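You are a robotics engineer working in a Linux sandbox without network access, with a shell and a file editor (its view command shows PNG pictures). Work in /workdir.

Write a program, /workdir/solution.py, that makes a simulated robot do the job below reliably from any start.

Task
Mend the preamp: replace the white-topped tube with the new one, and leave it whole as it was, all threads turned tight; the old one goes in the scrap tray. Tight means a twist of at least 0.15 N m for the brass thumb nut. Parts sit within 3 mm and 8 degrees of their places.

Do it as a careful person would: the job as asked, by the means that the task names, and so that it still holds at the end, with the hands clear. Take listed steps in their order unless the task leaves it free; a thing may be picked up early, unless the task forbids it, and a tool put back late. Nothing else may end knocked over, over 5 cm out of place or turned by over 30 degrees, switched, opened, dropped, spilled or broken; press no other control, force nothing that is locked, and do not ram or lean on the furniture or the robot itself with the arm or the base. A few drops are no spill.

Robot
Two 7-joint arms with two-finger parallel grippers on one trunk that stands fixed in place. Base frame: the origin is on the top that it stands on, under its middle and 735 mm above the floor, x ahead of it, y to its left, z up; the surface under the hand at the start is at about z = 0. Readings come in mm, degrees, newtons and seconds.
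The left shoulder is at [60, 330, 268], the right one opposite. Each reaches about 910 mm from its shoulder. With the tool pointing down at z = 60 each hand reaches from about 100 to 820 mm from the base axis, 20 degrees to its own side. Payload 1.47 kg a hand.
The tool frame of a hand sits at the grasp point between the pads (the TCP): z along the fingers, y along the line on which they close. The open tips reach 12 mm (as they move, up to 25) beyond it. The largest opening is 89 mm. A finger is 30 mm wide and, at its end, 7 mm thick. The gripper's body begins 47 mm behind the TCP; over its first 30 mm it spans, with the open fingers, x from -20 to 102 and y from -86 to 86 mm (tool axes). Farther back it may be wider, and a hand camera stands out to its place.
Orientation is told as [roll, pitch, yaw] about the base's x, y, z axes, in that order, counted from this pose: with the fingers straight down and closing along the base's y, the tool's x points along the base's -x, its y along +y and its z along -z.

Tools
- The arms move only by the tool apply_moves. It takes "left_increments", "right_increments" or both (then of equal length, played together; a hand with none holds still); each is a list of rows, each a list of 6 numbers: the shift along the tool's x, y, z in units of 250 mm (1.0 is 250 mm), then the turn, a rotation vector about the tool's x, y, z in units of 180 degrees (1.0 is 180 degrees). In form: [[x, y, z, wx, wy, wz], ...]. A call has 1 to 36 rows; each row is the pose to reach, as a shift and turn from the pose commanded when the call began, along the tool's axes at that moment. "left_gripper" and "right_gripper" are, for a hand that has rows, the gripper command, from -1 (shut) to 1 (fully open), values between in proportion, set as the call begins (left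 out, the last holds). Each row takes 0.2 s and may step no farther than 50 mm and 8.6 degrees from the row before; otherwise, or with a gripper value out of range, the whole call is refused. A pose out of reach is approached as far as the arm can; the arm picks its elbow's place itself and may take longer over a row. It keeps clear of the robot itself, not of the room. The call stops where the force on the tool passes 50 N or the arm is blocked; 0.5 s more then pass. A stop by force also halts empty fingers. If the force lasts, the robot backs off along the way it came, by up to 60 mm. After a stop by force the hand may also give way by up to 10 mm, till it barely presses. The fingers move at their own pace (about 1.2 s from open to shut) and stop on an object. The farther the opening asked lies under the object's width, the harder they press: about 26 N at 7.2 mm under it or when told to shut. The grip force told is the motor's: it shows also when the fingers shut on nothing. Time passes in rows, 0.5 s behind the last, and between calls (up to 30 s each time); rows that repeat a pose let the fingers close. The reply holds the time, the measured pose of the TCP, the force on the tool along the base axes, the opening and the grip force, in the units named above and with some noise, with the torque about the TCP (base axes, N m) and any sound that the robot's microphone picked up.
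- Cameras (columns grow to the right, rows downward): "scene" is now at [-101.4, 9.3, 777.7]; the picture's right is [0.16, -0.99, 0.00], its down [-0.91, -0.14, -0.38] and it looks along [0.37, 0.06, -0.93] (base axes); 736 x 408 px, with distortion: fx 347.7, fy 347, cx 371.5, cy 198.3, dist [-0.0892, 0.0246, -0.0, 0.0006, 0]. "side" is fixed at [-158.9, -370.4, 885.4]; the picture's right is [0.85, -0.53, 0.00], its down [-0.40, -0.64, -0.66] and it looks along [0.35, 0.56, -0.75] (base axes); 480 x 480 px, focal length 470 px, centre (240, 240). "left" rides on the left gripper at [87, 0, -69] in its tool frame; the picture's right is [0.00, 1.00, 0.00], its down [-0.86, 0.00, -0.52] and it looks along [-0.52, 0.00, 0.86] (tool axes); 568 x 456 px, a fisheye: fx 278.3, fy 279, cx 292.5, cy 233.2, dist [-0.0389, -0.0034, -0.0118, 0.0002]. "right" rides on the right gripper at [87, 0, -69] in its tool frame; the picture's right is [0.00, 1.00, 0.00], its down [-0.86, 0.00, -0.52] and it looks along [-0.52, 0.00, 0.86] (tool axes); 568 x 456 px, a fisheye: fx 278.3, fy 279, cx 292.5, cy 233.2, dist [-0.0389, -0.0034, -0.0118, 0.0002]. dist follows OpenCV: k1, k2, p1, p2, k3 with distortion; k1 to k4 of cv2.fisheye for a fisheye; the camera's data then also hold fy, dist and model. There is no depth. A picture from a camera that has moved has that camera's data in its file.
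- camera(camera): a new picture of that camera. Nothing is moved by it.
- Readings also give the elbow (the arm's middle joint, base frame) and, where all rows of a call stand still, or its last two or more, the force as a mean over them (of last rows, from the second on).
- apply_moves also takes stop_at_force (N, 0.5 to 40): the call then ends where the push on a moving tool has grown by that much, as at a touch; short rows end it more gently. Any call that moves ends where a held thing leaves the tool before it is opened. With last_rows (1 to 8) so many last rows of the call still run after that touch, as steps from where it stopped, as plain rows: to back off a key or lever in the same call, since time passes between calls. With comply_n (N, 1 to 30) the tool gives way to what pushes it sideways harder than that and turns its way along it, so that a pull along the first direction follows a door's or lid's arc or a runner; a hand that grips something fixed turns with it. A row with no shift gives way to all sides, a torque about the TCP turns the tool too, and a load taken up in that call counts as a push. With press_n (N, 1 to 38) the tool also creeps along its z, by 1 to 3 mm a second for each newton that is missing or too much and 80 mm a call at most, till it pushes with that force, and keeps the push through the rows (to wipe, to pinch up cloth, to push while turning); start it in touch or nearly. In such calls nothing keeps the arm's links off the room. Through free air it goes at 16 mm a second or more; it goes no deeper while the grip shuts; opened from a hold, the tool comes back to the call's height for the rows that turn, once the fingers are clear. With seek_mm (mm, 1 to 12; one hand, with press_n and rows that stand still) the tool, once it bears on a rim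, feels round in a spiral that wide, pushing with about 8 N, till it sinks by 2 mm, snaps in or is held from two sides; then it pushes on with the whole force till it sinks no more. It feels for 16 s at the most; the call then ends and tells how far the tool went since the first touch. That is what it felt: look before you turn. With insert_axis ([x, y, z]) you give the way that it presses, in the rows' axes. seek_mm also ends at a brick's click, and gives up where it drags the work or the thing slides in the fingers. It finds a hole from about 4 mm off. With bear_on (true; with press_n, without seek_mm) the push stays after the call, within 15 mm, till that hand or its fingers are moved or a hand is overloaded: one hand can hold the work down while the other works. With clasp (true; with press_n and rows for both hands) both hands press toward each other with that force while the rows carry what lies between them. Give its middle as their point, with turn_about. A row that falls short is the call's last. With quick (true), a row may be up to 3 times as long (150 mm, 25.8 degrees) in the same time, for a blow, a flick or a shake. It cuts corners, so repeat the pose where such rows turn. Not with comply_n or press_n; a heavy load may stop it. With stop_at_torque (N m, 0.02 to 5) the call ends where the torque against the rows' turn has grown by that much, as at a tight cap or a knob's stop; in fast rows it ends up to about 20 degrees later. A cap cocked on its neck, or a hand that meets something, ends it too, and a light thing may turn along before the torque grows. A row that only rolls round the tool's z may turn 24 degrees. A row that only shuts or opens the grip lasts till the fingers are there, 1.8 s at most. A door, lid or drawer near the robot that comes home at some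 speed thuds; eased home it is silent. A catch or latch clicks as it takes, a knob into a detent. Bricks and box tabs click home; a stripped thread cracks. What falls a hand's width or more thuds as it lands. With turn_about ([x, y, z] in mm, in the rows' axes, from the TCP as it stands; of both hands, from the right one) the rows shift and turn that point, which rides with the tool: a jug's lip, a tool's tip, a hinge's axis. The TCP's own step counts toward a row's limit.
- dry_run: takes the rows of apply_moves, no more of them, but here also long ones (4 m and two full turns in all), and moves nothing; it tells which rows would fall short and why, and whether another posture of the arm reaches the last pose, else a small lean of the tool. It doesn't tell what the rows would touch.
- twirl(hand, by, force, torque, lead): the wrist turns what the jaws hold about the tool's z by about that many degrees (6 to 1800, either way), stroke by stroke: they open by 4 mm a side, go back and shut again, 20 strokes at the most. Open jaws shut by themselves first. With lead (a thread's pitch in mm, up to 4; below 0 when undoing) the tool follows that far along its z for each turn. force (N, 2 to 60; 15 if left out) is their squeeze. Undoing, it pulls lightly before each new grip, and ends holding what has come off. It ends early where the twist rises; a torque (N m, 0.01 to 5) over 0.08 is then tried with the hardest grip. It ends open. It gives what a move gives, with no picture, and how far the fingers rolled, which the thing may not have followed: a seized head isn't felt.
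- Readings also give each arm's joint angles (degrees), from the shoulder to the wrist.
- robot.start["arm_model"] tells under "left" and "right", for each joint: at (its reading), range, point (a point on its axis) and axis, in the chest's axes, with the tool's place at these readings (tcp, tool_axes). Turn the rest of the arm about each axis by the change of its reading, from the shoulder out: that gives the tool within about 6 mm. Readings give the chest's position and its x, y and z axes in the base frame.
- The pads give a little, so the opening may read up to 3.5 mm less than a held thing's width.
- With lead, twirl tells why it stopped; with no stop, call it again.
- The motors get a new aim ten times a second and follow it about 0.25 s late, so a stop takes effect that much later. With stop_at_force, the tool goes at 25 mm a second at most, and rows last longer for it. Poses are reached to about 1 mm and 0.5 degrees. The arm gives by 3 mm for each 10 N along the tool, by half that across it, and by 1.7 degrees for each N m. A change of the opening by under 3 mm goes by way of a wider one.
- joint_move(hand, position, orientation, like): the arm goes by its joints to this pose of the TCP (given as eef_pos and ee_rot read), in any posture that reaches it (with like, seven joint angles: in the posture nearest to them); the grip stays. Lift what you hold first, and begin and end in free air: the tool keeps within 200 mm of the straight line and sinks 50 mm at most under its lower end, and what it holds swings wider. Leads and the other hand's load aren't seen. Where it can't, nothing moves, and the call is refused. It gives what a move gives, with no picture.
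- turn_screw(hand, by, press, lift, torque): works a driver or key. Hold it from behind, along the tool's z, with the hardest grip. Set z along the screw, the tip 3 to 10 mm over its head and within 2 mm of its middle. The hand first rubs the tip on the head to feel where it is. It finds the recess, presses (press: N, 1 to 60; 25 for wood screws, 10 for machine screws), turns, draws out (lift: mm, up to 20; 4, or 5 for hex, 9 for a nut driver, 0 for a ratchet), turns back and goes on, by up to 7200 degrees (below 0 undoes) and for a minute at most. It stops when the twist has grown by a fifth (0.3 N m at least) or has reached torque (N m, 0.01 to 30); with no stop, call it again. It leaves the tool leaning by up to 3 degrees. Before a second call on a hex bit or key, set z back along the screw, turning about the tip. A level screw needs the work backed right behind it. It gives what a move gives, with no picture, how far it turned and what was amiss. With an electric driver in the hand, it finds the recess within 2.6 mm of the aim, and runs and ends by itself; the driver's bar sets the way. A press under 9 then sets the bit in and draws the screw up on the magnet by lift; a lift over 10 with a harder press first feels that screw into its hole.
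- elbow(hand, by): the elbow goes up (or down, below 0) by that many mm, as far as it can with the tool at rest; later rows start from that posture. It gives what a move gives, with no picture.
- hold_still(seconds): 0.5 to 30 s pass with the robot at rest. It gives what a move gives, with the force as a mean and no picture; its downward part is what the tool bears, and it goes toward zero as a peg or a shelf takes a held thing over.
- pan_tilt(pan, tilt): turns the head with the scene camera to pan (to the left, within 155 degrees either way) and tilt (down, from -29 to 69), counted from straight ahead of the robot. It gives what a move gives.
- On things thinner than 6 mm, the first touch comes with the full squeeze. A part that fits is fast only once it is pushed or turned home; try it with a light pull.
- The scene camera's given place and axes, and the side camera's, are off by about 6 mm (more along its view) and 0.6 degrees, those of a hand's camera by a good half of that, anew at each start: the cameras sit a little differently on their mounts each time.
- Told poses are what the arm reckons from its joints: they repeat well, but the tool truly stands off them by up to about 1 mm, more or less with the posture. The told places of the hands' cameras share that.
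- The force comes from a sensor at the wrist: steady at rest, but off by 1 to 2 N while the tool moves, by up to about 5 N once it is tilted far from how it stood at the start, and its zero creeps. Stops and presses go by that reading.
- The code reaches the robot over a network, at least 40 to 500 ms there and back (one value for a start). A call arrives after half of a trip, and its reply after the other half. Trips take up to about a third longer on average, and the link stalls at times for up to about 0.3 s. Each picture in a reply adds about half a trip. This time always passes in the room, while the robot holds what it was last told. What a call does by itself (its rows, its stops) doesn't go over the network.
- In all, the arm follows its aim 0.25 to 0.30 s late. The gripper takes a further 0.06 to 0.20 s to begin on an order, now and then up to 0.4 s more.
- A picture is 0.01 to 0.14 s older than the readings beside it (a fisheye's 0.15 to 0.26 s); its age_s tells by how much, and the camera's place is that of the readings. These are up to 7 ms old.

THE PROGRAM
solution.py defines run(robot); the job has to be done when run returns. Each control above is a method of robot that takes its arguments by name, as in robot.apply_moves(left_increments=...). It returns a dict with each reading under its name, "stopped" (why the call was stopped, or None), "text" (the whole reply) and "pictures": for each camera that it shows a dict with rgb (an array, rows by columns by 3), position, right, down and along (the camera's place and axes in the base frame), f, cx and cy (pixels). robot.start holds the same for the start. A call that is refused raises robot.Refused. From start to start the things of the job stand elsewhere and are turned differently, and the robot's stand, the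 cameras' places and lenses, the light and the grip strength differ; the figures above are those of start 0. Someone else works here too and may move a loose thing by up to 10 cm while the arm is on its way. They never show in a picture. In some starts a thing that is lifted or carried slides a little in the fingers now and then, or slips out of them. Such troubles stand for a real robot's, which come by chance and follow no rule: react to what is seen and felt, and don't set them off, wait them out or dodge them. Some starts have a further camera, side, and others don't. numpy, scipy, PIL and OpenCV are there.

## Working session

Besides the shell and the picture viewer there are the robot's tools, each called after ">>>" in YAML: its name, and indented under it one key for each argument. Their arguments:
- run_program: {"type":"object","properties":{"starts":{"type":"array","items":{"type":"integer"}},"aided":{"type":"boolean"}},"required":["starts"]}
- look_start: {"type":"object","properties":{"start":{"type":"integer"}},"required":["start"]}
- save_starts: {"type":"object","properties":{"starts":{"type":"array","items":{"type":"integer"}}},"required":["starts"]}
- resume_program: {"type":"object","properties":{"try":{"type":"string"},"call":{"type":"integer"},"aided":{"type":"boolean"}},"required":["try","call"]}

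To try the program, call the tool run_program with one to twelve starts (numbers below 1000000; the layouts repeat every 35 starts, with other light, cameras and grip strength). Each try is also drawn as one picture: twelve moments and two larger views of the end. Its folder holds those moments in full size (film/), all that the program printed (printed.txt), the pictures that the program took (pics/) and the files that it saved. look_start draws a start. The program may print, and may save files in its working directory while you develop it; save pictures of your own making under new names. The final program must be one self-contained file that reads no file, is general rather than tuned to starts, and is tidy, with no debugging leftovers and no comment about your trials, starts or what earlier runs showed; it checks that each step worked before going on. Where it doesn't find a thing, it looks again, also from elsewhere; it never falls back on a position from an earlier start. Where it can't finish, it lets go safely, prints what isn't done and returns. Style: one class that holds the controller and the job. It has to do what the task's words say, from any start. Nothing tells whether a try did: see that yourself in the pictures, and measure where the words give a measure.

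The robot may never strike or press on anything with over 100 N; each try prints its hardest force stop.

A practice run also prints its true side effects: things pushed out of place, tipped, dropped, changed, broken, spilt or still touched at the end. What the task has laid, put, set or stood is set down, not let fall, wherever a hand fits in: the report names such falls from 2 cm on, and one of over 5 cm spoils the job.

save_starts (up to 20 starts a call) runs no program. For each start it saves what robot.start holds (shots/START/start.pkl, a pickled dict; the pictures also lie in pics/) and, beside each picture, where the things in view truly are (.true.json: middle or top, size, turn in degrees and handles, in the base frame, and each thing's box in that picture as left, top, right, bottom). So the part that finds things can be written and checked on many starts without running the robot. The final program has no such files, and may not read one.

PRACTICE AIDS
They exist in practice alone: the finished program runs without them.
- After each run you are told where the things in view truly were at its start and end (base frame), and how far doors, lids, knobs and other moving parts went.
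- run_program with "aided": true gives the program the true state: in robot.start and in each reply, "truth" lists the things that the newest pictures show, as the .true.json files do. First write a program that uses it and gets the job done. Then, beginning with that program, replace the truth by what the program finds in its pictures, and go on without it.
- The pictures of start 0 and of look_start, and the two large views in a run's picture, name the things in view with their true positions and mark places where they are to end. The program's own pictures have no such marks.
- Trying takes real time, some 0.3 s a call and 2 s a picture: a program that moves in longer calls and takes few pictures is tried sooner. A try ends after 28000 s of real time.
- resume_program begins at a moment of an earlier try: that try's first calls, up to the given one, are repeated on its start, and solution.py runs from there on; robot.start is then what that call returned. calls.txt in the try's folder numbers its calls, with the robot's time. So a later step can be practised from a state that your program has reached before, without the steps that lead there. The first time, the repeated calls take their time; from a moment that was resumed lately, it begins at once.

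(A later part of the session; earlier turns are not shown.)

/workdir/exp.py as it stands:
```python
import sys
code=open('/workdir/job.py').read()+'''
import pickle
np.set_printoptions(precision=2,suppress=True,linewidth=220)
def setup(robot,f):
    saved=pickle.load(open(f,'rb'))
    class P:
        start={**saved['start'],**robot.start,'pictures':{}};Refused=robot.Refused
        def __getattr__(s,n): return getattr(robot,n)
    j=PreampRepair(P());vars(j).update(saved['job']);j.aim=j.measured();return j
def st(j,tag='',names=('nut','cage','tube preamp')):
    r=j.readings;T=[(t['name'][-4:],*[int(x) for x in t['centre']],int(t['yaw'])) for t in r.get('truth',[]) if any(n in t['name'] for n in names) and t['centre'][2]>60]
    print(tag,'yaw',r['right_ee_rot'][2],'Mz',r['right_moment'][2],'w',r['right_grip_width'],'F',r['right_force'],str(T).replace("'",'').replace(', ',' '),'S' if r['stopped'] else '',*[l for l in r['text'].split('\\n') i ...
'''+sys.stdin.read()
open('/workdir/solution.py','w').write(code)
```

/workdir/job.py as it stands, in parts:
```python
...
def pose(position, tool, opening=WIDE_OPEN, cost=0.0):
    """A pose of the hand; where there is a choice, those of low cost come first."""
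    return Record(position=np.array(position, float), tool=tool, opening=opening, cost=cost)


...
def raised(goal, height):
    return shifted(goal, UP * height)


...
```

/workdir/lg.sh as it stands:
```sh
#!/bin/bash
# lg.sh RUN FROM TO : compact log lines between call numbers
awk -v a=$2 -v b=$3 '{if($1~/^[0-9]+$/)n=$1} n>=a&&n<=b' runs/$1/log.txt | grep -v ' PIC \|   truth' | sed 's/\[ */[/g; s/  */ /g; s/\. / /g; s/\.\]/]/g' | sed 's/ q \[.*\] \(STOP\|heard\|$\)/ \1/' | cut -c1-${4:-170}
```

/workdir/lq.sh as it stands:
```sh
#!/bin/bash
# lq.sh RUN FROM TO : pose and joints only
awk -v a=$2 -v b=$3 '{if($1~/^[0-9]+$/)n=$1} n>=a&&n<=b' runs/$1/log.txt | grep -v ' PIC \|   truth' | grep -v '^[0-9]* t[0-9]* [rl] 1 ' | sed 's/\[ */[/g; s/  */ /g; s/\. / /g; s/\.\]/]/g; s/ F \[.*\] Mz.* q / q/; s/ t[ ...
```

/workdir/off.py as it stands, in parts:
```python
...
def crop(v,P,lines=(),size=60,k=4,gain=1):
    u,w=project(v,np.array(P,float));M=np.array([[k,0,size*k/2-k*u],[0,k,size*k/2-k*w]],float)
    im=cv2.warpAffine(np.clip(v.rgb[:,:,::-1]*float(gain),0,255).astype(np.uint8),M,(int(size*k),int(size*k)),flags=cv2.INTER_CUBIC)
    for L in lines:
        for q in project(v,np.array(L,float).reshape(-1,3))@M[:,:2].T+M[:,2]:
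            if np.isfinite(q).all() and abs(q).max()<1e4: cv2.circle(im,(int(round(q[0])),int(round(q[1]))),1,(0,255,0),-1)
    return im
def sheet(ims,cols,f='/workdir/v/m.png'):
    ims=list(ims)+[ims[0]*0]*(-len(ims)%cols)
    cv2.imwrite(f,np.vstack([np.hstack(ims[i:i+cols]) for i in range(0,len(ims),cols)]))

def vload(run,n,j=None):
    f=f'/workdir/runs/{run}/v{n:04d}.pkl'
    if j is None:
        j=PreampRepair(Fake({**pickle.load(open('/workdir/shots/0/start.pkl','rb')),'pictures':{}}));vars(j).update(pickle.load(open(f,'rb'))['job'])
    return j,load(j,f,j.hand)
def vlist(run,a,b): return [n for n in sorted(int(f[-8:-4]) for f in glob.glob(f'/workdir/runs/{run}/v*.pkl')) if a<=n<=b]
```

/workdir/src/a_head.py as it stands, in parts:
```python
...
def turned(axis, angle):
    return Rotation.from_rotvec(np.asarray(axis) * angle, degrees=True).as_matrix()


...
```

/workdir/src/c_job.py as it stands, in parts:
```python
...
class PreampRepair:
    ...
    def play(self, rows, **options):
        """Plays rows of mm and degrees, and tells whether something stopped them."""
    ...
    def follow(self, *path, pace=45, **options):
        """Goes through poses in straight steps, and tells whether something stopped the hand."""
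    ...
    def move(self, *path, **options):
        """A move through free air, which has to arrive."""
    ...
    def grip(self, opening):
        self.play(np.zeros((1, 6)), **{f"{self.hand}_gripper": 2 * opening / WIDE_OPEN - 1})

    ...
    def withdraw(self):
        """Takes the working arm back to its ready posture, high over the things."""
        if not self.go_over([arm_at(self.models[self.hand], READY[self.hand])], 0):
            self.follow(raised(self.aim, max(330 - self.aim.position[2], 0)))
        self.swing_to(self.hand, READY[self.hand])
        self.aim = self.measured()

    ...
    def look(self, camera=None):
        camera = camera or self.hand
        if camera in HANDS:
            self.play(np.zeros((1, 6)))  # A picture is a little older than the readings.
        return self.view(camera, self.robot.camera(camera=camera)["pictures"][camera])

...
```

View /workdir/runs/026_start0/film.png

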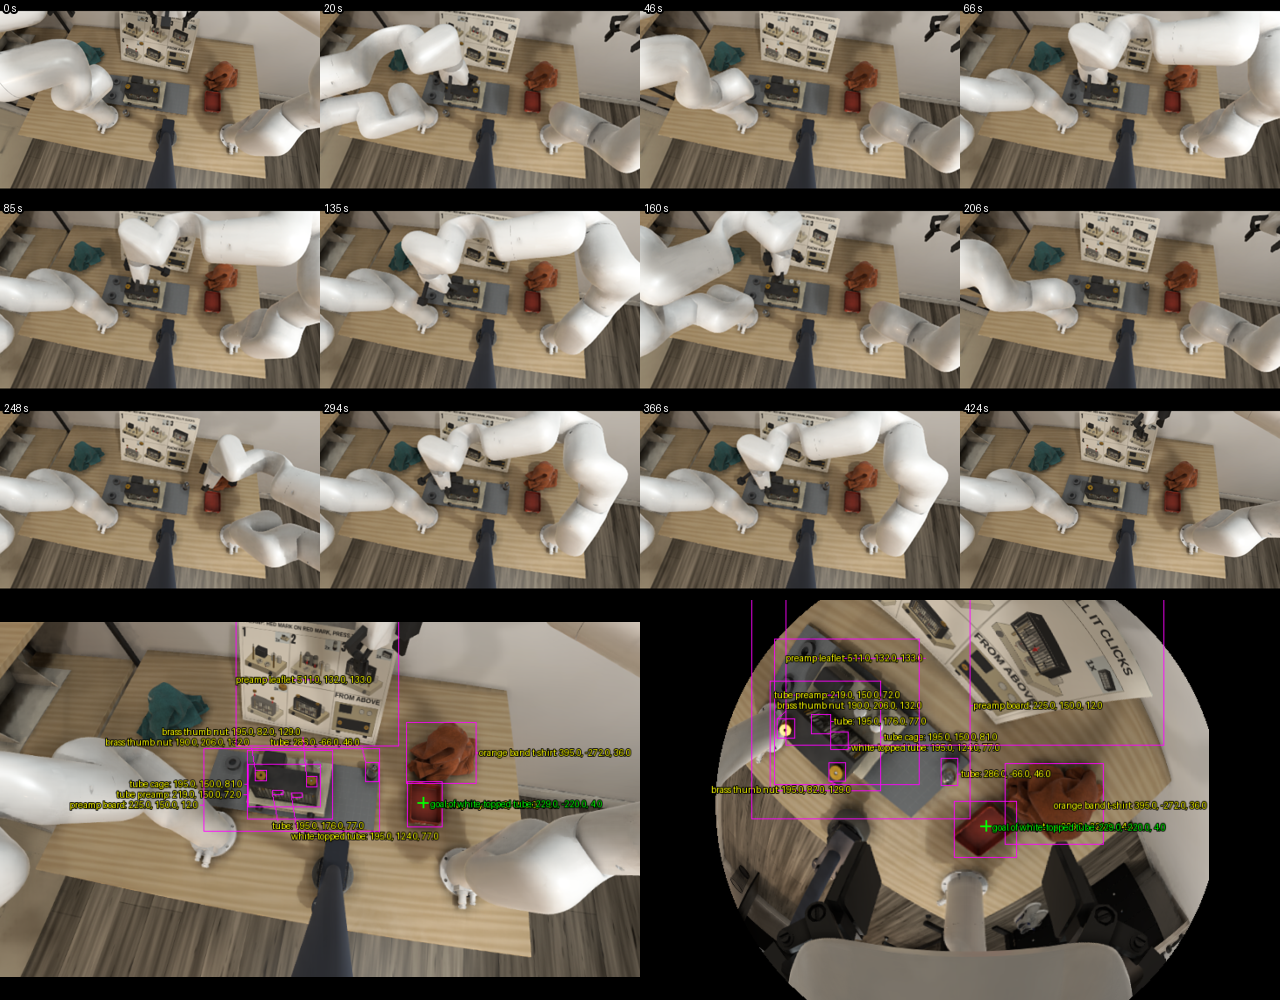

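```bash
cd /workdir && grep -h heard runs/026_start{2,7,16}/log.txt | sed 's/\[ */[/g; s/  */ /g' | sed 's/ q \[.*\] / /' | cut -c1-220; echo; ./lg.sh 026_start2 343 374 170
```

```text
295 t559 r 6 [244.7 176.2 120.2] [0. 15. 90.] F [-0.7 -0.4 -0.3] Mz 0.0 w 26.8 heard: pop
352 t663 r 10 {'press_n': 20, 'seek_mm': 4} [247.1 176.3 105.2] [-3. 2. -51.] F [-0.8 -1. 1. ] Mz 0.01 w 26.8 STOP stopped in row 10 (right hand): it sank and bears again, or is held from two sides; the commanded pose is
287 t614 r 6 [244.9 176.5 120.8] [0. 15. 90.] F [0.3 0.1 -0.2] Mz -0.02 w 26.7 heard: pop
341 t733 r 10 {'press_n': 20, 'seek_mm': 4} [244.6 173.2 108.2] [1. -0. -53.] F [0.1 1. 0.2] Mz -0.03 w 26.7 STOP stopped in row 10 (right hand): it sank and bears again, or is held from two sides; the commanded pose is 
305 t602 r 6 [245.4 175.7 120.6] [0. 15. 90.] F [0.1 -0.7 0.3] Mz 0.0 w 26.8 heard: pop
360 t709 r 10 {'press_n': 20, 'seek_mm': 4} [244.6 172.6 105.3] [0. 0. -52.] F [-0.3 0.8 -1.6] Mz 0.01 w 26.8 STOP stopped in row 10 (right hand): it sank and bears again, or is held from two sides; the commanded pose is

343 t636 r 15 {'stop_at_force': 8} [336.8 -15 73.8] [0 0 -77] F [-0.7 -0.5 0.3] Mz -0.02 w 45.2 
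344 t637 r 1 {'gripper': -1.0} [337.2 -14.9 74.1] [0 0 -78] F [-1 -0.6 0.6] Mz -0.02 w 26.8 
345 t639 r 6 [336.8 -14.4 89.7] [0 0 -78] F [-0.7 -0.3 0 ] Mz -0.03 w 26.8 
346 t640 r 4 [337.2 -15.3 143.8] [0 0 -78] F [-0.7 -0.4 0.2] Mz -0.02 w 26.8 
347 t642 r J {'by': 200} [337.2 -15.4 143.7] [0 0 -78] F [-0.6 -0.6 0.1] Mz -0.02 w 26.8 
349 t644 r 10 [244.7 173.3 205.1] [-0 0 -52] F [-0.8 -0.5 0.2] Mz -0.02 w 26.8 
350 t649 r 19 {'stop_at_force': 5} [245.3 173.3 112.9] [-0 0 -52] F [-0.3 0.2 2.1] Mz -0.02 w 26.8 
351 t650 r 6 {'stop_at_force': 4} [245.3 173.6 110.6] [-0 0 -52] F [-0.4 0.6 0.6] Mz -0.03 w 26.8 STOP stopped in row 4 (right hand): the force on the tool changed by as 
352 t663 r 10 {'press_n': 20, 'seek_mm': 4} [247.1 176.3 105.2] [-3 2 -51] F [-0.8 -1 1 ] Mz 0.01 w 26.8 STOP stopped in row 10 (right hand): it sank and bears again, or 
353 t665 r 7 {'stop_at_force': 3} [247.1 176.3 105.2] [-3 2 -51] F [-0.7 -0.9 -0.1] Mz 0.0 w 26.8 STOP stopped in row 4 (right hand): the force on the tool changed by as 
354 t666 r 1 [247.2 176.3 105.2] [-3 2 -51] F [-0.7 -0.9 0.2] Mz 0.0 w 26.8 
355 t667 r 1 {'gripper': -0.13} [247.2 176.3 105.1] [-3 2 -51] F [-0.6 -0.3 0.4] Mz -0.02 w 38.8 
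356 t669 r 5 [247.7 176.3 175.5] [-3 2 -51] F [-0.4 -0.3 0.2] Mz -0.03 w 38.8 
358 t671 r 1 {'gripper': 1.0} [247.7 176.4 175.2] [-3 2 -51] F [-0.2 -0.1 0.2] Mz -0.03 w 88.8 
359 t673 r 8 [224.9 199.5 220.5] [-0 0 0] F [-0.7 -0.3 0.2] Mz -0.03 w 88.8 
360 t674 r 1 [225.1 199.4 220.5] [-0 0 -0] F [-0.7 -0.4 0.4] Mz -0.03 w 88.8 
363 t678 r 14 [244.9 219.4 219.5] [0 0 -90] F [-0.5 -0.3 0.4] Mz -0.03 w 88.8 
364 t679 r 1 [244.8 219.4 219.6] [0 0 -90] F [-0.8 -0.5 0.3] Mz -0.03 w 88.8 
367 t683 r 14 [264.6 199 219.9] [0 -0 -180] F [-0.5 -0.7 0.3] Mz -0.03 w 88.8 
368 t684 r 1 [264.6 199 219.9] [0 -0 -180] F [-0.5 -0.6 0.3] Mz -0.03 w 88.8 
370 t686 r J {'by': 200} [264.7 199 220.1] [0 0 -180] F [-0.8 -0.2 0.6] Mz -0.03 w 88.8 
372 t690 r 15 [244.5 179.2 219.9] [0 -0 90] F [-0.3 -0.4 0.5] Mz -0.03 w 88.8 
373 t691 r 1 [244.6 179.2 219.9] [0 -0 90] F [-0.5 -0.3 0.5] Mz -0.03 w 88.8 
 = fit_place [244.48, 199.25, 0.13] 0.77
 = fit_tube [245.78, 173.83, 77.0] 0.24
 = mark_bearing -176.74
## put the cage back after call 374 21:10:22 preamp [244.5 199.3 0.1]
```

```bash
cd /workdir && ./lg.sh 026_start10 37 130 130 | grep -v '^[0-9]* t[0-9]* [rl] 1 \[' | sed 's/ F \[.*\] Mz [-0-9.]*//'
```

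```text
 = fit_nut [246.78, 180.87, 136.0] 0.78
 = fit_nut [246.55, 314.1, 136.0] 0.53
 = fit_nut [245.14, 184.58, 136.0] 0.76
 = fit_nut [245.53, 319.61, 136.0] 0.62
 = fit_nut [241.63, 183.57, 136.0] 0.52
 = fit_nut [241.62, 318.32, 136.0] 0.78
 = fit_nut [243.42, 179.78, 136.0] 0.6
 = fit_nut [242.6, 314.14, 136.0] 0.7
 = fit_place [245.07, 248.72, 0.21] 0.23
 = spot_tray {centre=[249.23, -188.54, 28.0]}
 = spot_tube {centre=[330.62, 597.22, 14.0] axis=[0.81, -0.58, -0.0] score=0.31}
## stand the new tube ready after call 37 21:00:23 preamp [244.2 249.5 0.1]
38 t84 r J {'by': 200} [225.1 248.9 222.7] [0 0 0] w 88.8 
40 t89 r 22 [344.8 63.1 334.5] [0 0 -93] w 88.8 
41 t92 r 11 [360 -29.5 366.2] [-0 0 -135] w 88.8 
42 t94 r J [360.1 -29.3 366.2] [-0 0 -135] w 88.8 
43 t96 r J [357.6 -439.3 378.3] [-0 0 160] w 88.8 
44 t99 l J [386.4 482.2 421.2] [0 0 -155] w 88.8 
46 t104 l 19 [329.2 507.3 114.8] [0 0 90] w 88.8 
50 t110 l 13 [370.2 596.6 134.1] [-0 -0 180] w 88.8 
54 t117 l 22 [334.5 679.4 115.7] [-0 0 -97] w 88.8 
55 t119 l 3 [330.3 686.6 113.5] [-0 0 -90] w 88.8 
59 t124 l 14 [240.5 596.8 113.8] [0 -0 0] w 88.8 
 = spot_tube {centre=[332.04, 597.42, 14.0] axis=[0.87, -0.5, 0.02] score=0.47}
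63 t131 l 1 {'gripper': 0.21} [240.5 596.9 113.7] [-0 -0 0] w 54.1 
64 t133 l 8 [328.2 600 101.2] [-0 -15 -30] w 54.1 
 = fit_tube [333.75, 595.8, 14.0] 0.38
67 t138 l 14 {'stop_at_force': 8} [328.7 599 31.4] [0 -15 -30] w 54.1 
68 t140 l 1 {'gripper': -1.0} [328.6 598.9 31.5] [0 -15 -30] w 29.7 
69 t142 l 6 [328.5 599.3 47.8] [0 -15 -30] w 29.7 
70 t143 l 4 [327.9 599.7 101.7] [0 -15 -30] w 29.7 
71 t145 l 4 [328.2 600 121.6] [-0 -15 -30] w 29.7 
73 t151 l 22 [438.8 399.6 254.5] [4 -3 -137] w 29.7 
74 t156 l 22 [399.4 120 256.1] [-4 -8 92] w 29.7 
75 t160 l 13 [336.6 31.5 111.5] [-0 -13 45] w 29.7 
76 t163 l 13 {'stop_at_force': 5} [336.7 31.9 48.6] [0 -14 45] w 29.7 
77 t165 l 10 {'stop_at_force': 4} [336.6 31.5 40.2] [0 -14 45] w 29.7 STOP stopped in row 7 (left hand): th
78 t166 l 1 {'gripper': -0.06} [336.5 31.5 40.2] [0 -14 45] w 41.6 
79 t168 l 5 [335.9 31.9 110.5] [0 -14 45] w 41.6 
81 t170 l 1 {'gripper': 1.0} [336 31.9 110.3] [0 -14 45] w 88.8 
82 t176 l 22 [454.1 344.2 341.1] [-4 -3 154] w 88.8 
83 t179 l 12 [386.5 483.4 420.1] [0 -0 -155] w 88.8 
84 t180 l J [385.5 481.8 421.7] [0 0 -155] w 88.8 
85 t184 l J [-468.5 574.7 160 ] [0 -0 -25] w 88.8 
86 t186 r J [359.8 -28.6 365.8] [0 0 -135] w 88.8 
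88 t192 r 21 [336.2 -58.4 122.6] [0 -0 90] w 88.8 
92 t197 r 14 [376.5 32.5 143.3] [0 -0 -180] w 88.8 
96 t202 r 13 [337 121.7 123.1] [-0 0 -90] w 88.8 
100 t207 r 14 [246.8 31.9 122.4] [0 0 -0] w 88.8 
 = spot_tube {centre=[339.0, 32.18, 23.0] axis=[0.69, 0.73, -0.02] score=0.47}
104 t216 r 1 {'gripper': -0.06} [246.9 32.1 122.4] [0 0 -0] w 41.9 
105 t221 r 20 [336.7 29.7 110.4] [-0 15 -133] w 41.9 
 = fit_tube [338.54, 31.83, 23.0] 0.44
108 t226 r 15 {'stop_at_force': 8} [336.4 29.1 40.1] [-0 15 -133] w 41.9 
109 t227 r 1 {'gripper': -1.0} [336.3 29.2 40.3] [-0 15 -133] w 29.0 
110 t229 r 6 [335.9 28.9 56.5] [-0 15 -133] w 29.0 
111 t231 r 4 [335.6 29.5 109.9] [-0 15 -133] w 29.0 
112 t232 r 4 [335.9 29.4 130.2] [-0 15 -133] w 29.0 
114 t237 r 17 [335 36.8 110.8] [0 16 135] w 29.0 
115 t240 r 13 {'stop_at_force': 5} [335.4 36.6 48.1] [0 16 135] w 29.0 
116 t242 r 10 {'stop_at_force': 4} [334.8 37 41.4] [0 16 135] w 29.0 STOP stopped in row 6 (right hand): th
117 t244 r 1 {'gripper': -0.08} [334.9 37.1 41.5] [0 16 135] w 40.9 
118 t246 r 5 [334.8 36.3 111.3] [0 16 135] w 40.9 
120 t248 r 1 {'gripper': 1.0} [334.8 36.4 111 ] [0 16 135] w 88.8 
121 t251 r 10 [336 -54.5 123.8] [0 -0 90] w 88.8 
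125 t256 r 14 [375.9 36.1 143.8] [0 0 180] w 88.8 
129 t263 r 22 [339.9 118.5 125.8] [0 -0 -97] w 88.8 
130 t264 r 3 [336 125.9 124.2] [0 -0 -90] w 88.8 
```

```bash
cd /workdir && grep -h heard runs/026_start{2,7,16}/log.txt | sed 's/.*heard/heard/'; ./lg.sh 026_start10 130 260 130 | grep -v '^[0-9]* t[0-9]* [rl] 1 \[' | sed 's/ F \[.*\] Mz [-0-9.]*//' | grep '=\|gripper.: -1\|force.: 4\|!!\|##'; echo; ./lg.sh 026_start24 42 240 130 | grep -v '^[0-9]* t[0-9]* [rl] 1 \[' | sed 's/ F \[.*\] Mz [-0-9.]*//' | grep '=\|gripper.: -1\|force.: 4\|!!\|##\|dry'
```

```text
heard: pop
heard: snap
heard: pop
heard: snap
heard: pop
heard: snap
 = spot_tube {centre=[337.82, 33.65, 23.0] axis=[0.69, -0.72, 0.03] score=0.47}
 = fit_tube [337.93, 33.63, 23.0] 0.41
145 t294 r 1 {'gripper': -1.0} [334.4 36.4 40 ] [0 15 134] w 29.0 
153 t314 r 10 {'stop_at_force': 4} [341.2 34.7 41.4] [0 13 0] w 29.0 STOP stopped in row 6 (right hand): t
 = spot_tube {centre=[337.53, 34.06, 23.0] axis=[-1.0, -0.03, 0.01] score=0.49}
 = fit_tube [336.95, 33.85, 23.0] 0.33
183 t370 r 1 {'gripper': -1.0} [321.2 33.3 41.9] [0 -30 1] w 26.7 
191 t389 r 10 {'stop_at_force': 4} [320.3 38.9 63.6] [0 59 166] w 26.7 STOP stopped in row 5 (right hand
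!! the new tube won't stay standing
## let go after call 193 21:05:36 preamp [244.2 249.5 0.1]
## draw back after call 194 21:05:37 preamp [244.2 249.5 0.1]
## stand the new tube ready after call 198 21:05:41 preamp [244.2 249.5 0.1]
 = spot_tube None
 = spot_tube None
 = spot_tube None
 = spot_tube None
!! the new tube isn't to be seen
## let go after call 247 21:06:56 preamp [244.2 249.5 0.1]
## draw back after call 248 21:07:00 preamp [244.2 249.5 0.1]
## stand the new tube ready after call 251 21:07:03 preamp [244.2 249.5 0.1]

 = fit_nut [244.55, 134.89, 136.0] 0.47
 = fit_nut [244.08, 267.64, 136.0] 0.59
 = fit_nut [247.21, 135.28, 136.0] 0.4
 = fit_nut [247.13, 267.64, 136.0] 0.71
 = fit_nut [246.23, 130.94, 136.0] 0.7
 = fit_nut [246.62, 264.32, 136.0] 0.49
 = fit_nut [244.28, 131.53, 136.0] 0.71
 = fit_nut [243.93, 263.35, 136.0] 0.42
 = fit_place [245.48, 200.09, 0.18] 0.19
 = spot_tray {centre=[197.36, -208.34, 28.0]}
 = spot_tube {centre=[154.58, 405.19, 14.0] axis=[-0.92, 0.38, 0.05] score=0.38}
## stand the new tube ready after call 42 21:00:35 preamp [245.6 199.5 0.1]
 = spot_tube {centre=[164.17, 405.31, 23.0] axis=[-0.89, 0.46, 0.03] score=0.31}
 = fit_tube [164.65, 400.59, 23.0] 0.28
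64 t130 r 1 {'gripper': -1.0} [182.4 396.1 39.3] [0 -15 153] w 30.0 
68 dry right hand would fall short: row 1 (row 1: the arm is stretched; short by 11.0 mm and 0.0 degrees; another posture of the a
69 dry right hand would fall short: row 1 (row 1: the arm is stretched; short by 11.0 mm and 0.0 degrees; another posture of the a
70 dry right hand would fall short: row 1, 2 (row 1: the arm is stretched; short by 51.0 mm and 0.0 degrees; another posture of th
71 dry right hand would fall short: row 1, 2 (row 1: the arm is stretched; short by 51.0 mm and 0.0 degrees; another posture of th
72 dry right hand would fall short: row 1, 2 (row 1: the arm is stretched; short by 51.0 mm and 0.0 degrees; another posture of th
73 dry right hand would fall short: row 1, 2 (row 1: the arm is stretched; short by 51.0 mm and 0.0 degrees; another posture of th
74 dry right hand would fall short: row 1, 2 (row 1: the arm is stretched; short by 51.0 mm and 0.0 degrees; another posture of th
75 dry right hand would fall short: row 1 (row 1: the arm is stretched; short by 11.0 mm and 0.0 degrees; another posture of the a
76 dry right hand would fall short: row 1 (row 1: the arm is stretched; short by 11.0 mm and 0.0 degrees; another posture of the a
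77 dry right hand would fall short: row 1, 2 (row 1: the arm is stretched; short by 51.0 mm and 0.0 degrees; another posture of th
!! there is no clear way for the arm
## set the new tube down after call 77 21:01:26 preamp [245.6 199.5 0.1]
!! the arm fell short
## draw back after call 79 21:01:28 preamp [245.6 199.5 0.1]
## set the new tube down after call 82 21:01:34 preamp [245.6 199.5 0.1]
88 t158 r 10 {'stop_at_force': 4} [333 -33.3 48.7] [0 -14 75] w 30.0 STOP stopped in row 3 (right hand): t
## let go after call 90 21:01:53 preamp [245.6 199.5 0.1]
## draw back after call 91 21:01:55 preamp [245.6 199.5 0.1]
## stand the new tube ready after call 95 21:02:01 preamp [245.6 199.5 0.1]
 = spot_tube {centre=[337.87, -6.19, 23.0] axis=[0.19, 0.98, -0.02] score=0.44}
 = fit_tube [338.05, -4.88, 23.0] 0.34
119 t205 r 1 {'gripper': -1.0} [334 -26.1 40.3] [0 -15 79] w 29.5 
128 t229 r 10 {'stop_at_force': 4} [320.4 -4.5 39.9] [0 -16 -30] w 29.5 STOP stopped in row 6 (right hand)
 = spot_tube {centre=[339.56, -14.71, 23.0] axis=[0.88, -0.47, -0.02] score=0.42}
 = fit_tube [339.25, -15.67, 23.0] 0.35
156 t277 r 1 {'gripper': -1.0} [335.5 -12.5 41 ] [-0 -15 -27] w 29.3 
163 t288 r 10 {'stop_at_force': 4} [334.7 -11.2 41.1] [0 -16 -45] w 29.3 STOP stopped in row 6 (right hand)
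 = spot_tube {centre=[338.59, -15.14, 23.0] axis=[0.7, -0.71, 0.01] score=0.41}
 = fit_tube [338.2, -15.44, 23.0] 0.4
190 t326 r 1 {'gripper': -1.0} [324.8 -1 40 ] [0 15 135] w 29.3 
198 t342 r 10 {'stop_at_force': 4} [332.9 -33.3 40.5] [0 14 -105] w 29.3 STOP stopped in row 6 (right han
 = spot_tube {centre=[338.72, -15.04, 23.0] axis=[0.22, 0.97, -0.02] score=0.44}
 = fit_tube [339.29, -14.32, 23.0] 0.32
226 t381 r 1 {'gripper': -1.0} [334.1 -34.3 40.5] [0 -15 77] w 29.3 
236 t406 r 10 {'stop_at_force': 4} [321.1 -4.4 40.2] [0 -16 -30] w 29.3 STOP stopped in row 6 (right hand): t
!! the new tube won't stay standing
## let go after call 238 21:06:19 preamp [245.6 199.5 0.1]
## draw back after call 239 21:06:20 preamp [245.6 199.5 0.1]
```

```bash
cd /workdir && ./lg.sh 026_start10 178 200 170;  ./lg.sh 026_start24 58 82 170; ls runs/026_start10/film; ./lg.sh 026_start2 58 82 170
```

```text
178 t359 r 22 [337.3 -2 114.6] [22 -8 -80] F [-0.3 0 0.3] Mz 0.0 w 54.1 
179 t364 r 19 [320.7 33.6 111.3] [0 -30 1] F [0 0.2 0.6] Mz -0.02 w 54.1 
180 t365 r 1 [320.7 33.6 111.4] [0 -30 1] F [0 0 0.5] Mz 0.0 w 54.1 
 = fit_tube [336.95, 33.85, 23.0] 0.33
182 t369 r 14 {'stop_at_force': 8} [321.3 33.3 41.8] [0 -30 1] F [0.3 -0.2 0.5] Mz 0.01 w 54.1 
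183 t370 r 1 {'gripper': -1.0} [321.2 33.3 41.9] [0 -30 1] F [-0.3 0.2 1.1] Mz 0.0 w 26.7 
184 t372 r 6 [320.3 33.9 58 ] [0 -30 1] F [0.1 0.5 0.3] Mz -0.04 w 26.7 
185 t374 r 4 [320.8 33.1 111.3] [0 -30 1] F [0 0.5 0.2] Mz -0.04 w 26.7 
186 t376 r 4 [320.6 33.2 131.5] [0 -30 1] F [-0.2 0.3 0 ] Mz -0.03 w 26.7 
188 t381 r 22 [318.6 28.7 120.2] [45 20 -123] F [-0.3 0.3 0.1] Mz -0.03 w 26.7 
189 t384 r 11 [319.7 39 132.7] [0 59 167] F [0.1 0.4 0.2] Mz -0.07 w 26.7 
190 t387 r 13 {'stop_at_force': 5} [320.1 38.8 69.2] [0 59 166] F [0 0 0.6] Mz -0.01 w 26.7 
191 t389 r 10 {'stop_at_force': 4} [320.3 38.9 63.6] [0 59 166] F [-0.3 0.6 0.8] Mz -0.08 w 26.7 STOP stopped in row 5 (right hand): the force on the tool changed by as m
192 t390 r 1 {'gripper': -0.13} [320.3 38.9 63.5] [0 59 166] F [-0.1 0.4 0.9] Mz -0.05 w 38.9 
193 t392 r 5 [319.8 38.3 133.7] [0 59 166] F [-0.8 0.7 0.4] Mz -0.08 w 38.9 
!! the new tube won't stay standing
## let go after call 193 21:05:36 preamp [244.2 249.5 0.1]
194 t394 r 5 [319.6 38.6 204.3] [0 59 166] F [-0.1 0.6 0.2] Mz -0.09 w 38.9 
## draw back after call 194 21:05:37 preamp [244.2 249.5 0.1]
196 t396 r 1 {'gripper': 1.0} [319.6 38.6 203.9] [0 59 166] F [-0.1 0.8 0.8] Mz -0.11 w 88.4 
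197 t401 r 20 [360.5 -28.9 366.7] [-0 0 -135] F [-0.5 0.4 0.8] Mz 0.0 w 88.4 
198 t402 r J [360.5 -28.9 366.5] [-0 0 -135] F [-0.1 0.4 0.6] Mz 0.0 w 88.4 
## stand the new tube ready after call 198 21:05:41 preamp [244.2 249.5 0.1]
200 t408 r 22 [282.8 70.5 179.1] [-0 0 -46] F [0.2 0.6 0.5] Mz 0.01 w 88.4 
59 t120 r 1 {'gripper': 0.21} [360.7 -29.8 366.6] [0 -0 -135] F [0 0.1 0.2] Mz 0.0 w 54.0 
60 t124 r 17 [182.3 395.1 109.5] [-0 -15 153] F [0.1 0.2 0.3] Mz 0.0 w 54.0 
61 t125 r 1 [182.6 395 109.5] [-0 -15 153] F [0 0.3 0.1] Mz 0.01 w 54.0 
 = fit_tube [164.65, 400.59, 23.0] 0.28
63 t128 r 14 {'stop_at_force': 8} [182.4 396 39.3] [0 -15 153] F [0.1 0.4 0.1] Mz 0.01 w 54.0 
64 t130 r 1 {'gripper': -1.0} [182.4 396.1 39.3] [0 -15 153] F [0 0.4 0.2] Mz 0.01 w 30.0 
65 t132 r 6 [182.1 395.6 55.9] [0 -15 153] F [0.1 0.3 -0.2] Mz 0.0 w 30.0 
66 t133 r 4 [182.1 396.4 110.4] [-0 -15 153] F [-0.1 0.4 0 ] Mz 0.01 w 30.0 
67 t135 r 4 [182 394 129.3] [0 -15 153] F [0 0.2 -0.3] Mz 0.0 w 30.0 
68 dry right hand would fall short: row 1 (row 1: the arm is stretched; short by 11.0 mm and 0.0 degrees; another posture of the arm reaches the last pose)
69 dry right hand would fall short: row 1 (row 1: the arm is stretched; short by 11.0 mm and 0.0 degrees; another posture of the arm reaches the last pose)
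70 dry right hand would fall short: row 1, 2 (row 1: the arm is stretched; short by 51.0 mm and 0.0 degrees; another posture of the arm reaches the last pose)
71 dry right hand would fall short: row 1, 2 (row 1: the arm is stretched; short by 51.0 mm and 0.0 degrees; another posture of the arm reaches the last pose)
72 dry right hand would fall short: row 1, 2 (row 1: the arm is stretched; short by 51.0 mm and 0.0 degrees; another posture of the arm reaches the last pose)
73 dry right hand would fall short: row 1, 2 (row 1: the arm is stretched; short by 51.0 mm and 0.0 degrees; another posture of the arm reaches the last pose)
74 dry right hand would fall short: row 1, 2 (row 1: the arm is stretched; short by 51.0 mm and 0.0 degrees; another posture of the arm reaches the last pose)
75 dry right hand would fall short: row 1 (row 1: the arm is stretched; short by 11.0 mm and 0.0 degrees; another posture of the arm reaches the last pose)
76 dry right hand would fall short: row 1 (row 1: the arm is stretched; short by 11.0 mm and 0.0 degrees; another posture of the arm reaches the last pose)
77 dry right hand would fall short: row 1, 2 (row 1: the arm is stretched; short by 51.0 mm and 0.0 degrees; another posture of the arm reaches the last pose)
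!! there is no clear way for the arm
## set the new tube down after call 77 21:01:26 preamp [245.6 199.5 0.1]
78 t139 r 4 [181.9 394 129.4] [0 -15 153] F [0.2 0.3 -0.3] Mz 0.01 w 30.0 
79 t139 r 4 [181.9 394 129.4] [0 -15 153] F [-0.1 0.2 -0.4] Mz 0.0 w 30.0 
!! the arm fell short
## draw back after call 79 21:01:28 preamp [245.6 199.5 0.1]
81 t143 r 16 [358.7 -30.2 366.9] [0 0 -135] F [-0.1 0.3 -0.5] Mz -0.01 w 30.0 
82 t144 r J [359.9 -29.4 365.8] [0 0 -135] F [0.2 0 -0.5] Mz 0.0 w 30.0 
## set the new tube down after call 82 21:01:34 preamp [245.6 199.5 0.1]
00_0s.png
01_26s.png
02_58s.png
03_96s.png
04_124s.png
05_156s.png
06_208s.png
07_263s.png
08_325s.png
09_411s.png
10_545s.png
11_661s.png
58 t125 l 22 [360.3 310.9 135.6] [-0 0 159] F [0 0.1 -0.1] Mz 0.0 w 88.8 
59 t129 l 17 [337.2 240.2 135.3] [-0 -0 90] F [0 0.3 0 ] Mz 0.02 w 88.8 
60 t130 l 1 [337.3 240.3 135.4] [-0 -0 90] F [-0.2 0.4 0 ] Mz 0.02 w 88.8 
 = spot_tube {centre=[337.28, 329.96, 37.38] axis=[0.25, -0.74, 0.63] score=0.42}
63 t138 l 1 {'gripper': -0.06} [337.3 240.3 135.3] [-0 -0 90] F [-0.1 0.3 0.3] Mz 0.01 w 41.6 
64 t140 l 6 [332.4 342.9 108.4] [0 -0 108] F [-0.3 0.3 0.2] Mz 0.02 w 41.6 
65 t140 l 1 [332.5 342.7 108.5] [0 -0 108] F [-0.4 0.3 0.3] Mz 0.01 w 41.6 
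 = fit_tube [337.78, 329.48, 37.38] 0.29
67 t144 l 14 {'stop_at_force': 8} [333.1 342.4 38.2] [0 0 108] F [-0.2 0.3 0.2] Mz 0.02 w 41.6 
68 t146 l 1 {'gripper': -1.0} [333.2 342.4 38.5] [-0 0 108] F [-0.1 0.1 0.7] Mz 0.02 w 30.0 
69 t148 l 6 [333.9 342.3 54.5] [-0 0 108] F [0.1 0.4 0.1] Mz 0.0 w 30.0 
70 t149 l 4 [333 342.4 108.3] [-0 0 108] F [0 0 -0.2] Mz 0.01 w 29.6 
71 t150 l 3 [333.1 342.4 128.2] [-0 0 108] F [0.3 0.1 -0.5] Mz 0.01 w 29.6 
73 t156 l 22 [399.7 132.5 186.4] [-31 29 148] F [0.1 0 -0.2] Mz -0.01 w 29.6 
74 t159 l 11 [328.2 -13.6 107.4] [0 51 169] F [-0.4 0.2 -0.1] Mz -0.02 w 29.6 
75 t164 l 13 {'stop_at_force': 5} [328.5 -12.5 43.8] [0 51 169] F [0.3 0.3 -0.1] Mz -0.05 w 29.6 
76 t166 l 10 {'stop_at_force': 4} [328.1 -13.2 37 ] [0 51 169] F [0.3 0.3 0.7] Mz -0.04 w 29.6 STOP stopped in row 6 (left hand): the force on the tool changed by as much
77 t167 l 1 {'gripper': -0.07} [328.1 -13.2 37 ] [0 51 169] F [0 0.2 0.3] Mz -0.03 w 42.0 
78 t168 l 5 [328.2 -12.7 106.9] [0 51 169] F [-0.4 -0.2 -0.1] Mz 0.02 w 42.0 
79 t171 l J {'by': 200} [328.2 -13.2 106.8] [0 51 169] F [0.4 0.7 0.1] Mz -0.11 w 42.0 
81 t173 l 1 {'gripper': 1.0} [328.2 -13.4 106.7] [0 51 169] F [0.4 0.3 0 ] Mz -0.06 w 88.8 
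82 t178 l 22 [429.7 439.8 379.6] [-13 6 -153] F [0.1 0.7 0.5] Mz 0.01 w 88.8 
```

```bash
cd /workdir && ./lq.sh 026_start24 59 68; python3 - <<'E'
from off import *
L=vlist('026_start10',198,250);print(L)
ims=[]
for n in L[:8]:
    j,v=vload('026_start10',n);ims.append(crop(v,(355,30,25),size=110,k=3))
sheet(ims,4)
E
```

```text
60 r 17 [182 395 109] [-0 -15 153] q[74 67 6 35 10 75 101] 
 = fit_tube [1645, 4009, 23] 08
63 r 14 {'stop_at_force': 8} [182 396 39] [0 -15 153] q[74 72 6 37 10 68 100] 
65 r 6 [182 395 55] [0 -15 153] q[74 70 6 37 10 70 100] 
66 r 4 [182 396 110] [-0 -15 153] q[74 70 6 28 9 78 102] 
67 r 4 [182 394 129] [0 -15 153] q[74 72 8 23 7 82 103] 
68 dry right hand would fall short: row 1 (row 1: the arm is stretched; short by 11 mm and 0 degrees; another posture of
[203, 207, 212, 216, 220, 224, 228, 239, 243, 247]
```

View /workdir/v/m.png

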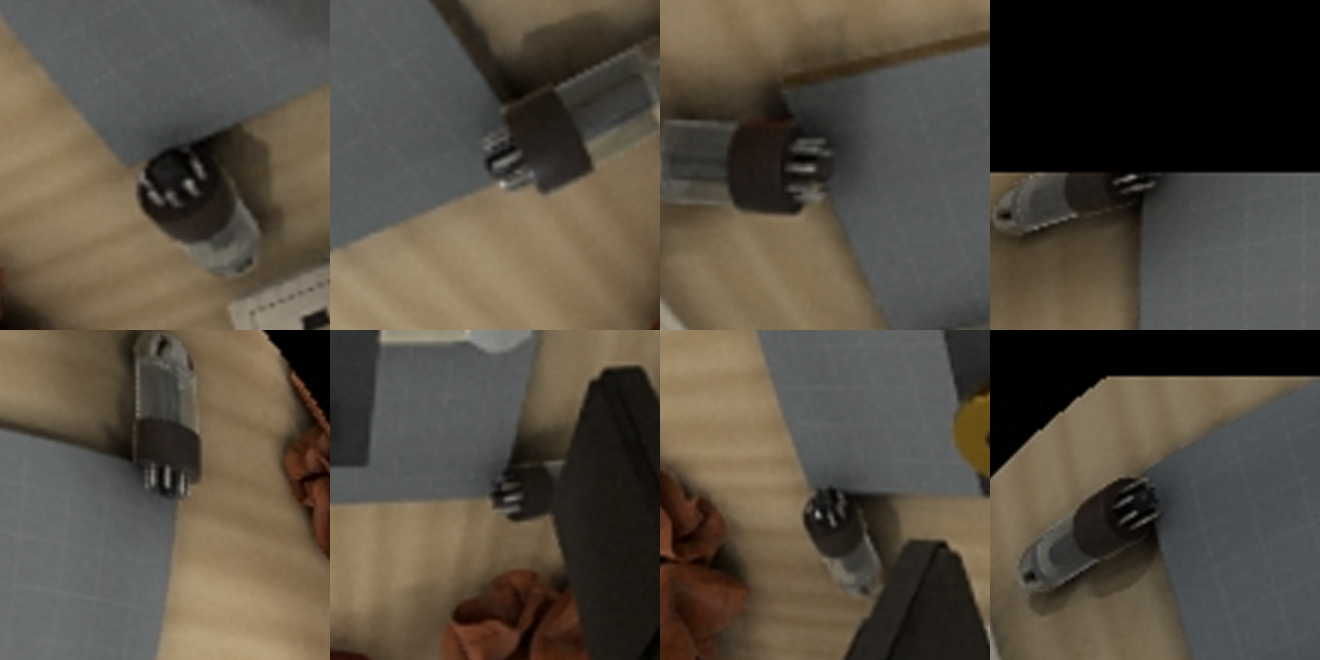

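```bash
cd /workdir && python3 exp.py <<'E'
def run(robot):
    j=setup(robot,'/workdir/runs/026_start10/s0193.pkl')
    def p(tag):
        r=j.readings
        print(tag,r['right_eef_pos'],r['right_ee_rot'],'F',r['right_force'],'w',r['right_grip_width'],[{k:v for k,v in t.items() if k not in('box','name','size')} for t in r.get('truth',[]) if t['name']=='tube' and t['centre'][1]<150])
    j.look();p('start')
    j.follow(raised(j.aim,69.2-j.aim.position[2]),pace=5,stop_at_force=5);j.look();p('near')
    j.follow(raised(j.aim,-19),pace=2,stop_at_force=4);j.look();p('touch')
    j.grip(38.9);j.look();p('open')
    for k in range(3):
        j.follow(raised(j.aim,15),pace=20);j.look();p('up')
E
```

```text
(no output)
```

>>> resume_program:
  try: "026_start10"
  call: 189
  aided: true

```text
start 10: the program ran to its end; ended at 403 s after 20 calls; force stops 0; side effects: none; picture: runs/027_start10/film.png
truly, at the start (base frame, mm): tube cage middle [245.0, 250.0, 81.0], turned -90.0 degrees; tube middle [245.0, 276.0, 77.0], turned -90.0 degrees; tube middle [331.0, 598.0, 15.0], turned 66.0 degrees; brass thumb nut middle [245.0, 318.0, 129.0], turned -90.0 degrees; brass thumb nut middle [245.0, 182.0, 129.0], turned -90.0 degrees; white-topped tube middle [245.0, 224.0, 77.0], turned -90.0 degrees; scrap tray top [244.0, -194.0, 4.0], turned -109.0 degrees; orange band t-shirt middle [445.0, -172.0, 36.0], its own corners (two of the hem, then the upper outer ends) [[524.0, -173.0, 2.0], [452.0, -183.0, 2.0], [398.0, -80.0, 1.0], [500.0, -255.0, 1.0]], the middle of its top edge [363.0, -159.0, 5.0], 19% lying open; preamp leaflet middle [544.0, 217.0, 133.0], turned -86.0 degrees; teal band t-shirt middle [455.0, 672.0, 36.0],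 its own corners (two of the hem, then the upper outer ends) [[376.0, 672.0, 2.0], [448.0, 683.0, 2.0], [502.0, 579.0, 1.0], [400.0, 755.0, 1.0]], the middle of its top edge [537.0, 659.0, 5.0], 19% lying open; scrap tray middle [244.0, -194.0, 14.0], turned -109.0 degrees; tube preamp middle [269.0, 250.0, 72.0], turned -90.0 degrees
truly, at the end (base frame, mm): tube cage middle [245.0, 250.0, 81.0], turned -90.0 degrees; tube middle [245.0, 276.0, 77.0], turned -90.0 degrees; tube middle [337.0, 35.0, 46.0], turned 12.0 degrees; brass thumb nut middle [245.0, 318.0, 129.0], turned -90.0 degrees; brass thumb nut middle [245.0, 182.0, 129.0], turned -90.0 degrees; white-topped tube middle [245.0, 224.0, 77.0], turned -90.0 degrees; scrap tray top [244.0, -194.0, 4.0], turned -109.0 degrees; tube preamp middle [269.0, 250.0, 72.0], turned -90.0 degrees; preamp board middle [275.0, 250.0, 12.0], turned -90.0 degrees; orange band t-shirt middle [445.0, -172.0, 36.0], its own corners (two of the hem, then the upper outer ends) [[524.0, -173.0, 2.0], [452.0, -183.0, 2.0], [398.0, -80.0, 1.0], [500.0, -255.0, 1.0]], the middle of its top edge [363.0, -159.0, 5.0], 19% lying open; scrap tray middle [244.0, -194.0, 14.0], turned -109.0 degrees; preamp leaflet middle [544.0, 217.0, 133.0], turned -86.0 degrees
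start [319.8, 38.8, 132.6] [0.2, 59.1, 167.1] F [-0.1, 0.7, 0.7] w 26.7 [{'centre': [338.0, 35.0, 115.0], 'yaw': 12.0, 'tilt': 3, 'foot_top_z': [77.0, 153.0]}]
near [320.3, 38.9, 68.8] [0.2, 59.1, 167.1] F [-0.3, 0.7, 0.3] w 26.7 [{'centre': [338.0, 35.0, 51.0], 'yaw': 12.0, 'tilt': 3, 'foot_top_z': [13.0, 89.0]}]
touch [320.3, 39.0, 63.6] [0.2, 59.2, 167.1] F [-0.7, 0.3, 0.6] w 26.7 [{'centre': [339.0, 35.0, 46.0], 'yaw': 12.0, 'tilt': 3, 'foot_top_z': [8.0, 84.0]}]
open [320.3, 39.0, 63.6] [0.2, 59.2, 167.1] F [-0.3, 0.6, 0.3] w 38.9 [{'centre': [337.0, 35.0, 46.0], 'yaw': 12.0, 'tilt': 0, 'foot_top_z': [9.0, 83.0]}]
up [320.0, 39.1, 78.4] [0.2, 59.2, 167.1] F [0.2, 0.4, 0.4] w 38.9 [{'centre': [337.0, 35.0, 46.0], 'yaw': 12.0, 'tilt': 0, 'foot_top_z': [9.0, 83.0]}]
up [320.0, 39.0, 93.3] [0.2, 59.2, 167.1] F [-0.2, 0.6, 0.6] w 38.9 [{'centre': [337.0, 35.0, 46.0], 'yaw': 12.0, 'tilt': 0, 'foot_top_z': [9.0, 83.0]}]
up [319.9, 38.6, 108.4] [0.2, 59.2, 167.1] F [-0.5, 0.3, 0.4] w 38.9 [{'centre': [337.0, 35.0, 46.0], 'yaw': 12.0, 'tilt': 0, 'foot_top_z': [9.0, 83.0]}]
```

```bash
cd /workdir && python3 exp.py <<'E'
def run(robot):
    j=setup(robot,'/workdir/runs/026_start10/s0193.pkl')
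    def p(tag):
        r=j.readings
        print(tag,r['right_eef_pos'],r['right_ee_rot'],'F',r['right_force'],'w',r['right_grip_width'],[{k:v for k,v in t.items() if k not in('box','name','size')} for t in r.get('truth',[]) if t['name']=='tube' and t['centre'][1]<150])
    j.follow(raised(j.aim,69.2-j.aim.position[2]),pace=5,stop_at_force=5);p('near')
    j.follow(raised(j.aim,-19),pace=2,stop_at_force=4);p('touch')
    j.grip(38.9);p('open')
    j.move(raised(j.aim,70),pace=20);p('up')
    j.move(raised(j.aim,70),pace=20);p('up')
    j.withdraw();p('away')
    j.look('scene');p('scene')
E
```

```text
(no output)
```

>>> resume_program:
  try: "026_start10"
  call: 189
  aided: true

```text
start 10: the program ran to its end; ended at 403 s after 10 calls; force stops 0; side effects: none; picture: runs/028_start10/film.png
truly, at the start (base frame, mm): tube cage middle [245.0, 250.0, 81.0], turned -90.0 degrees; tube middle [245.0, 276.0, 77.0], turned -90.0 degrees; tube middle [331.0, 598.0, 15.0], turned 66.0 degrees; brass thumb nut middle [245.0, 318.0, 129.0], turned -90.0 degrees; brass thumb nut middle [245.0, 182.0, 129.0], turned -90.0 degrees; white-topped tube middle [245.0, 224.0, 77.0], turned -90.0 degrees; scrap tray top [244.0, -194.0, 4.0], turned -109.0 degrees; orange band t-shirt middle [445.0, -172.0, 36.0], its own corners (two of the hem, then the upper outer ends) [[524.0, -173.0, 2.0], [452.0, -183.0, 2.0], [398.0, -80.0, 1.0], [500.0, -255.0, 1.0]], the middle of its top edge [363.0, -159.0, 5.0], 19% lying open; preamp leaflet middle [544.0, 217.0, 133.0], turned -86.0 degrees; teal band t-shirt middle [455.0, 672.0, 36.0], its own corners (two of the hem, then the upper outer ends) [[376.0, 672.0, 2.0], [448.0, 683.0, 2.0],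 [502.0, 579.0, 1.0], [400.0, 755.0, 1.0]], the middle of its top edge [537.0, 659.0, 5.0], 19% lying open; scrap tray middle [244.0, -194.0, 14.0], turned -109.0 degrees; tube preamp middle [269.0, 250.0, 72.0], turned -90.0 degrees
truly, at the end (base frame, mm): tube cage middle [245.0, 250.0, 81.0], turned -90.0 degrees; tube middle [245.0, 276.0, 77.0], turned -90.0 degrees; tube middle [390.0, 34.0, 19.0], turned 142.0 degrees; brass thumb nut middle [245.0, 318.0, 129.0], turned -90.0 degrees; brass thumb nut middle [245.0, 182.0, 129.0], turned -90.0 degrees; white-topped tube middle [245.0, 224.0, 77.0], turned -90.0 degrees; scrap tray top [244.0, -194.0, 4.0], turned -109.0 degrees; orange band t-shirt middle [445.0, -172.0, 36.0], its own corners (two of the hem, then the upper outer ends) [[524.0, -173.0, 2.0], [452.0, -183.0, 2.0], [398.0, -80.0, 1.0], [500.0, -255.0, 1.0]], the middle of its top edge [363.0, -159.0, 5.0], 19% lying open; scrap tray middle [244.0, -194.0, 14.0], turned -109.0 degrees; preamp leaflet middle [544.0, 217.0, 133.0], turned -86.0 degrees; tube preamp middle [269.0, 250.0, 72.0], turned -90.0 degrees
near [320.0, 39.0, 68.4] [0.3, 59.1, 167.2] F [-0.2, 0.4, 0.0] w 26.7 [{'centre': [338.0, 35.0, 51.0], 'yaw': 12.0, 'tilt': 3, 'foot_top_z': [13.0, 89.0]}]
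touch [319.7, 39.0, 63.5] [0.3, 59.2, 167.1] F [-0.6, 0.4, 1.1] w 26.7 [{'centre': [338.0, 35.0, 46.0], 'yaw': 12.0, 'tilt': 3, 'foot_top_z': [8.0, 84.0]}]
open [319.8, 39.0, 63.5] [0.3, 59.2, 167.1] F [-0.3, 0.2, 0.8] w 38.9 [{'centre': [385.0, 33.0, 28.0], 'yaw': 56.0, 'tilt': 81, 'foot_top_z': [5.0, 52.0]}]
up [320.5, 38.6, 133.6] [0.3, 59.2, 167.2] F [-0.4, 0.2, 0.4] w 38.9 [{'centre': [390.0, 34.0, 19.0], 'yaw': 142.0, 'tilt': 102, 'foot_top_z': [-6.0, 43.0]}]
up [320.2, 38.7, 203.4] [0.2, 59.1, 167.1] F [-0.1, 0.6, 0.4] w 38.9 [{'centre': [390.0, 34.0, 19.0], 'yaw': 142.0, 'tilt': 102, 'foot_top_z': [-6.0, 43.0]}]
away [360.9, -29.8, 366.5] [-0.2, -0.1, -134.9] F [0.1, 0.4, 0.7] w 88.4 [{'centre': [390.0, 34.0, 19.0], 'yaw': 142.0, 'tilt': 102, 'foot_top_z': [-6.0, 43.0]}]
scene [360.9, -29.8, 366.5] [-0.2, -0.1, -134.9] F [0.1, 0.4, 0.7] w 88.4 [{'centre': [390.0, 34.0, 19.0], 'yaw': 142.0, 'tilt': 102, 'foot_top_z': [-6.0, 43.0]}]
```

```bash
cd /workdir && python3 exp.py <<'E'
def run(robot):
    j=setup(robot,'/workdir/runs/026_start10/s0193.pkl')
    def p(tag):
        r=j.readings
        T=[t for t in r.get('truth',[]) if t['name']=='tube' and t['centre'][1]<150]
        print(tag,r['right_eef_pos'],r['right_ee_rot'][1],'F',r['right_force'],'w',r['right_grip_width'],[(t['centre'],t['tilt'],t['foot_top_z']) for t in T])
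        return T[0]['tilt']
    for lean in (-3,-3,-5,-7,-9,-11,-13):
        goal=pose(j.aim.position,j.aim.tool@turned((0,1,0),lean))
        j.move(goal);p(f'lean {lean}')
        j.follow(raised(j.aim,74-j.aim.position[2]),pace=5,stop_at_force=5)
        j.follow(raised(j.aim,-19),pace=2,stop_at_force=4);p(' touch')
        j.grip(38.9);j.play(np.zeros((5,6)))
        if p(' open')>20: return
        j.grip(0);j.move(raised(j.aim,10),pace=4)
        j.move(pose(j.aim.position,j.aim.tool@turned((0,1,0),-lean*0)))
E
```

```text
(no output)
```

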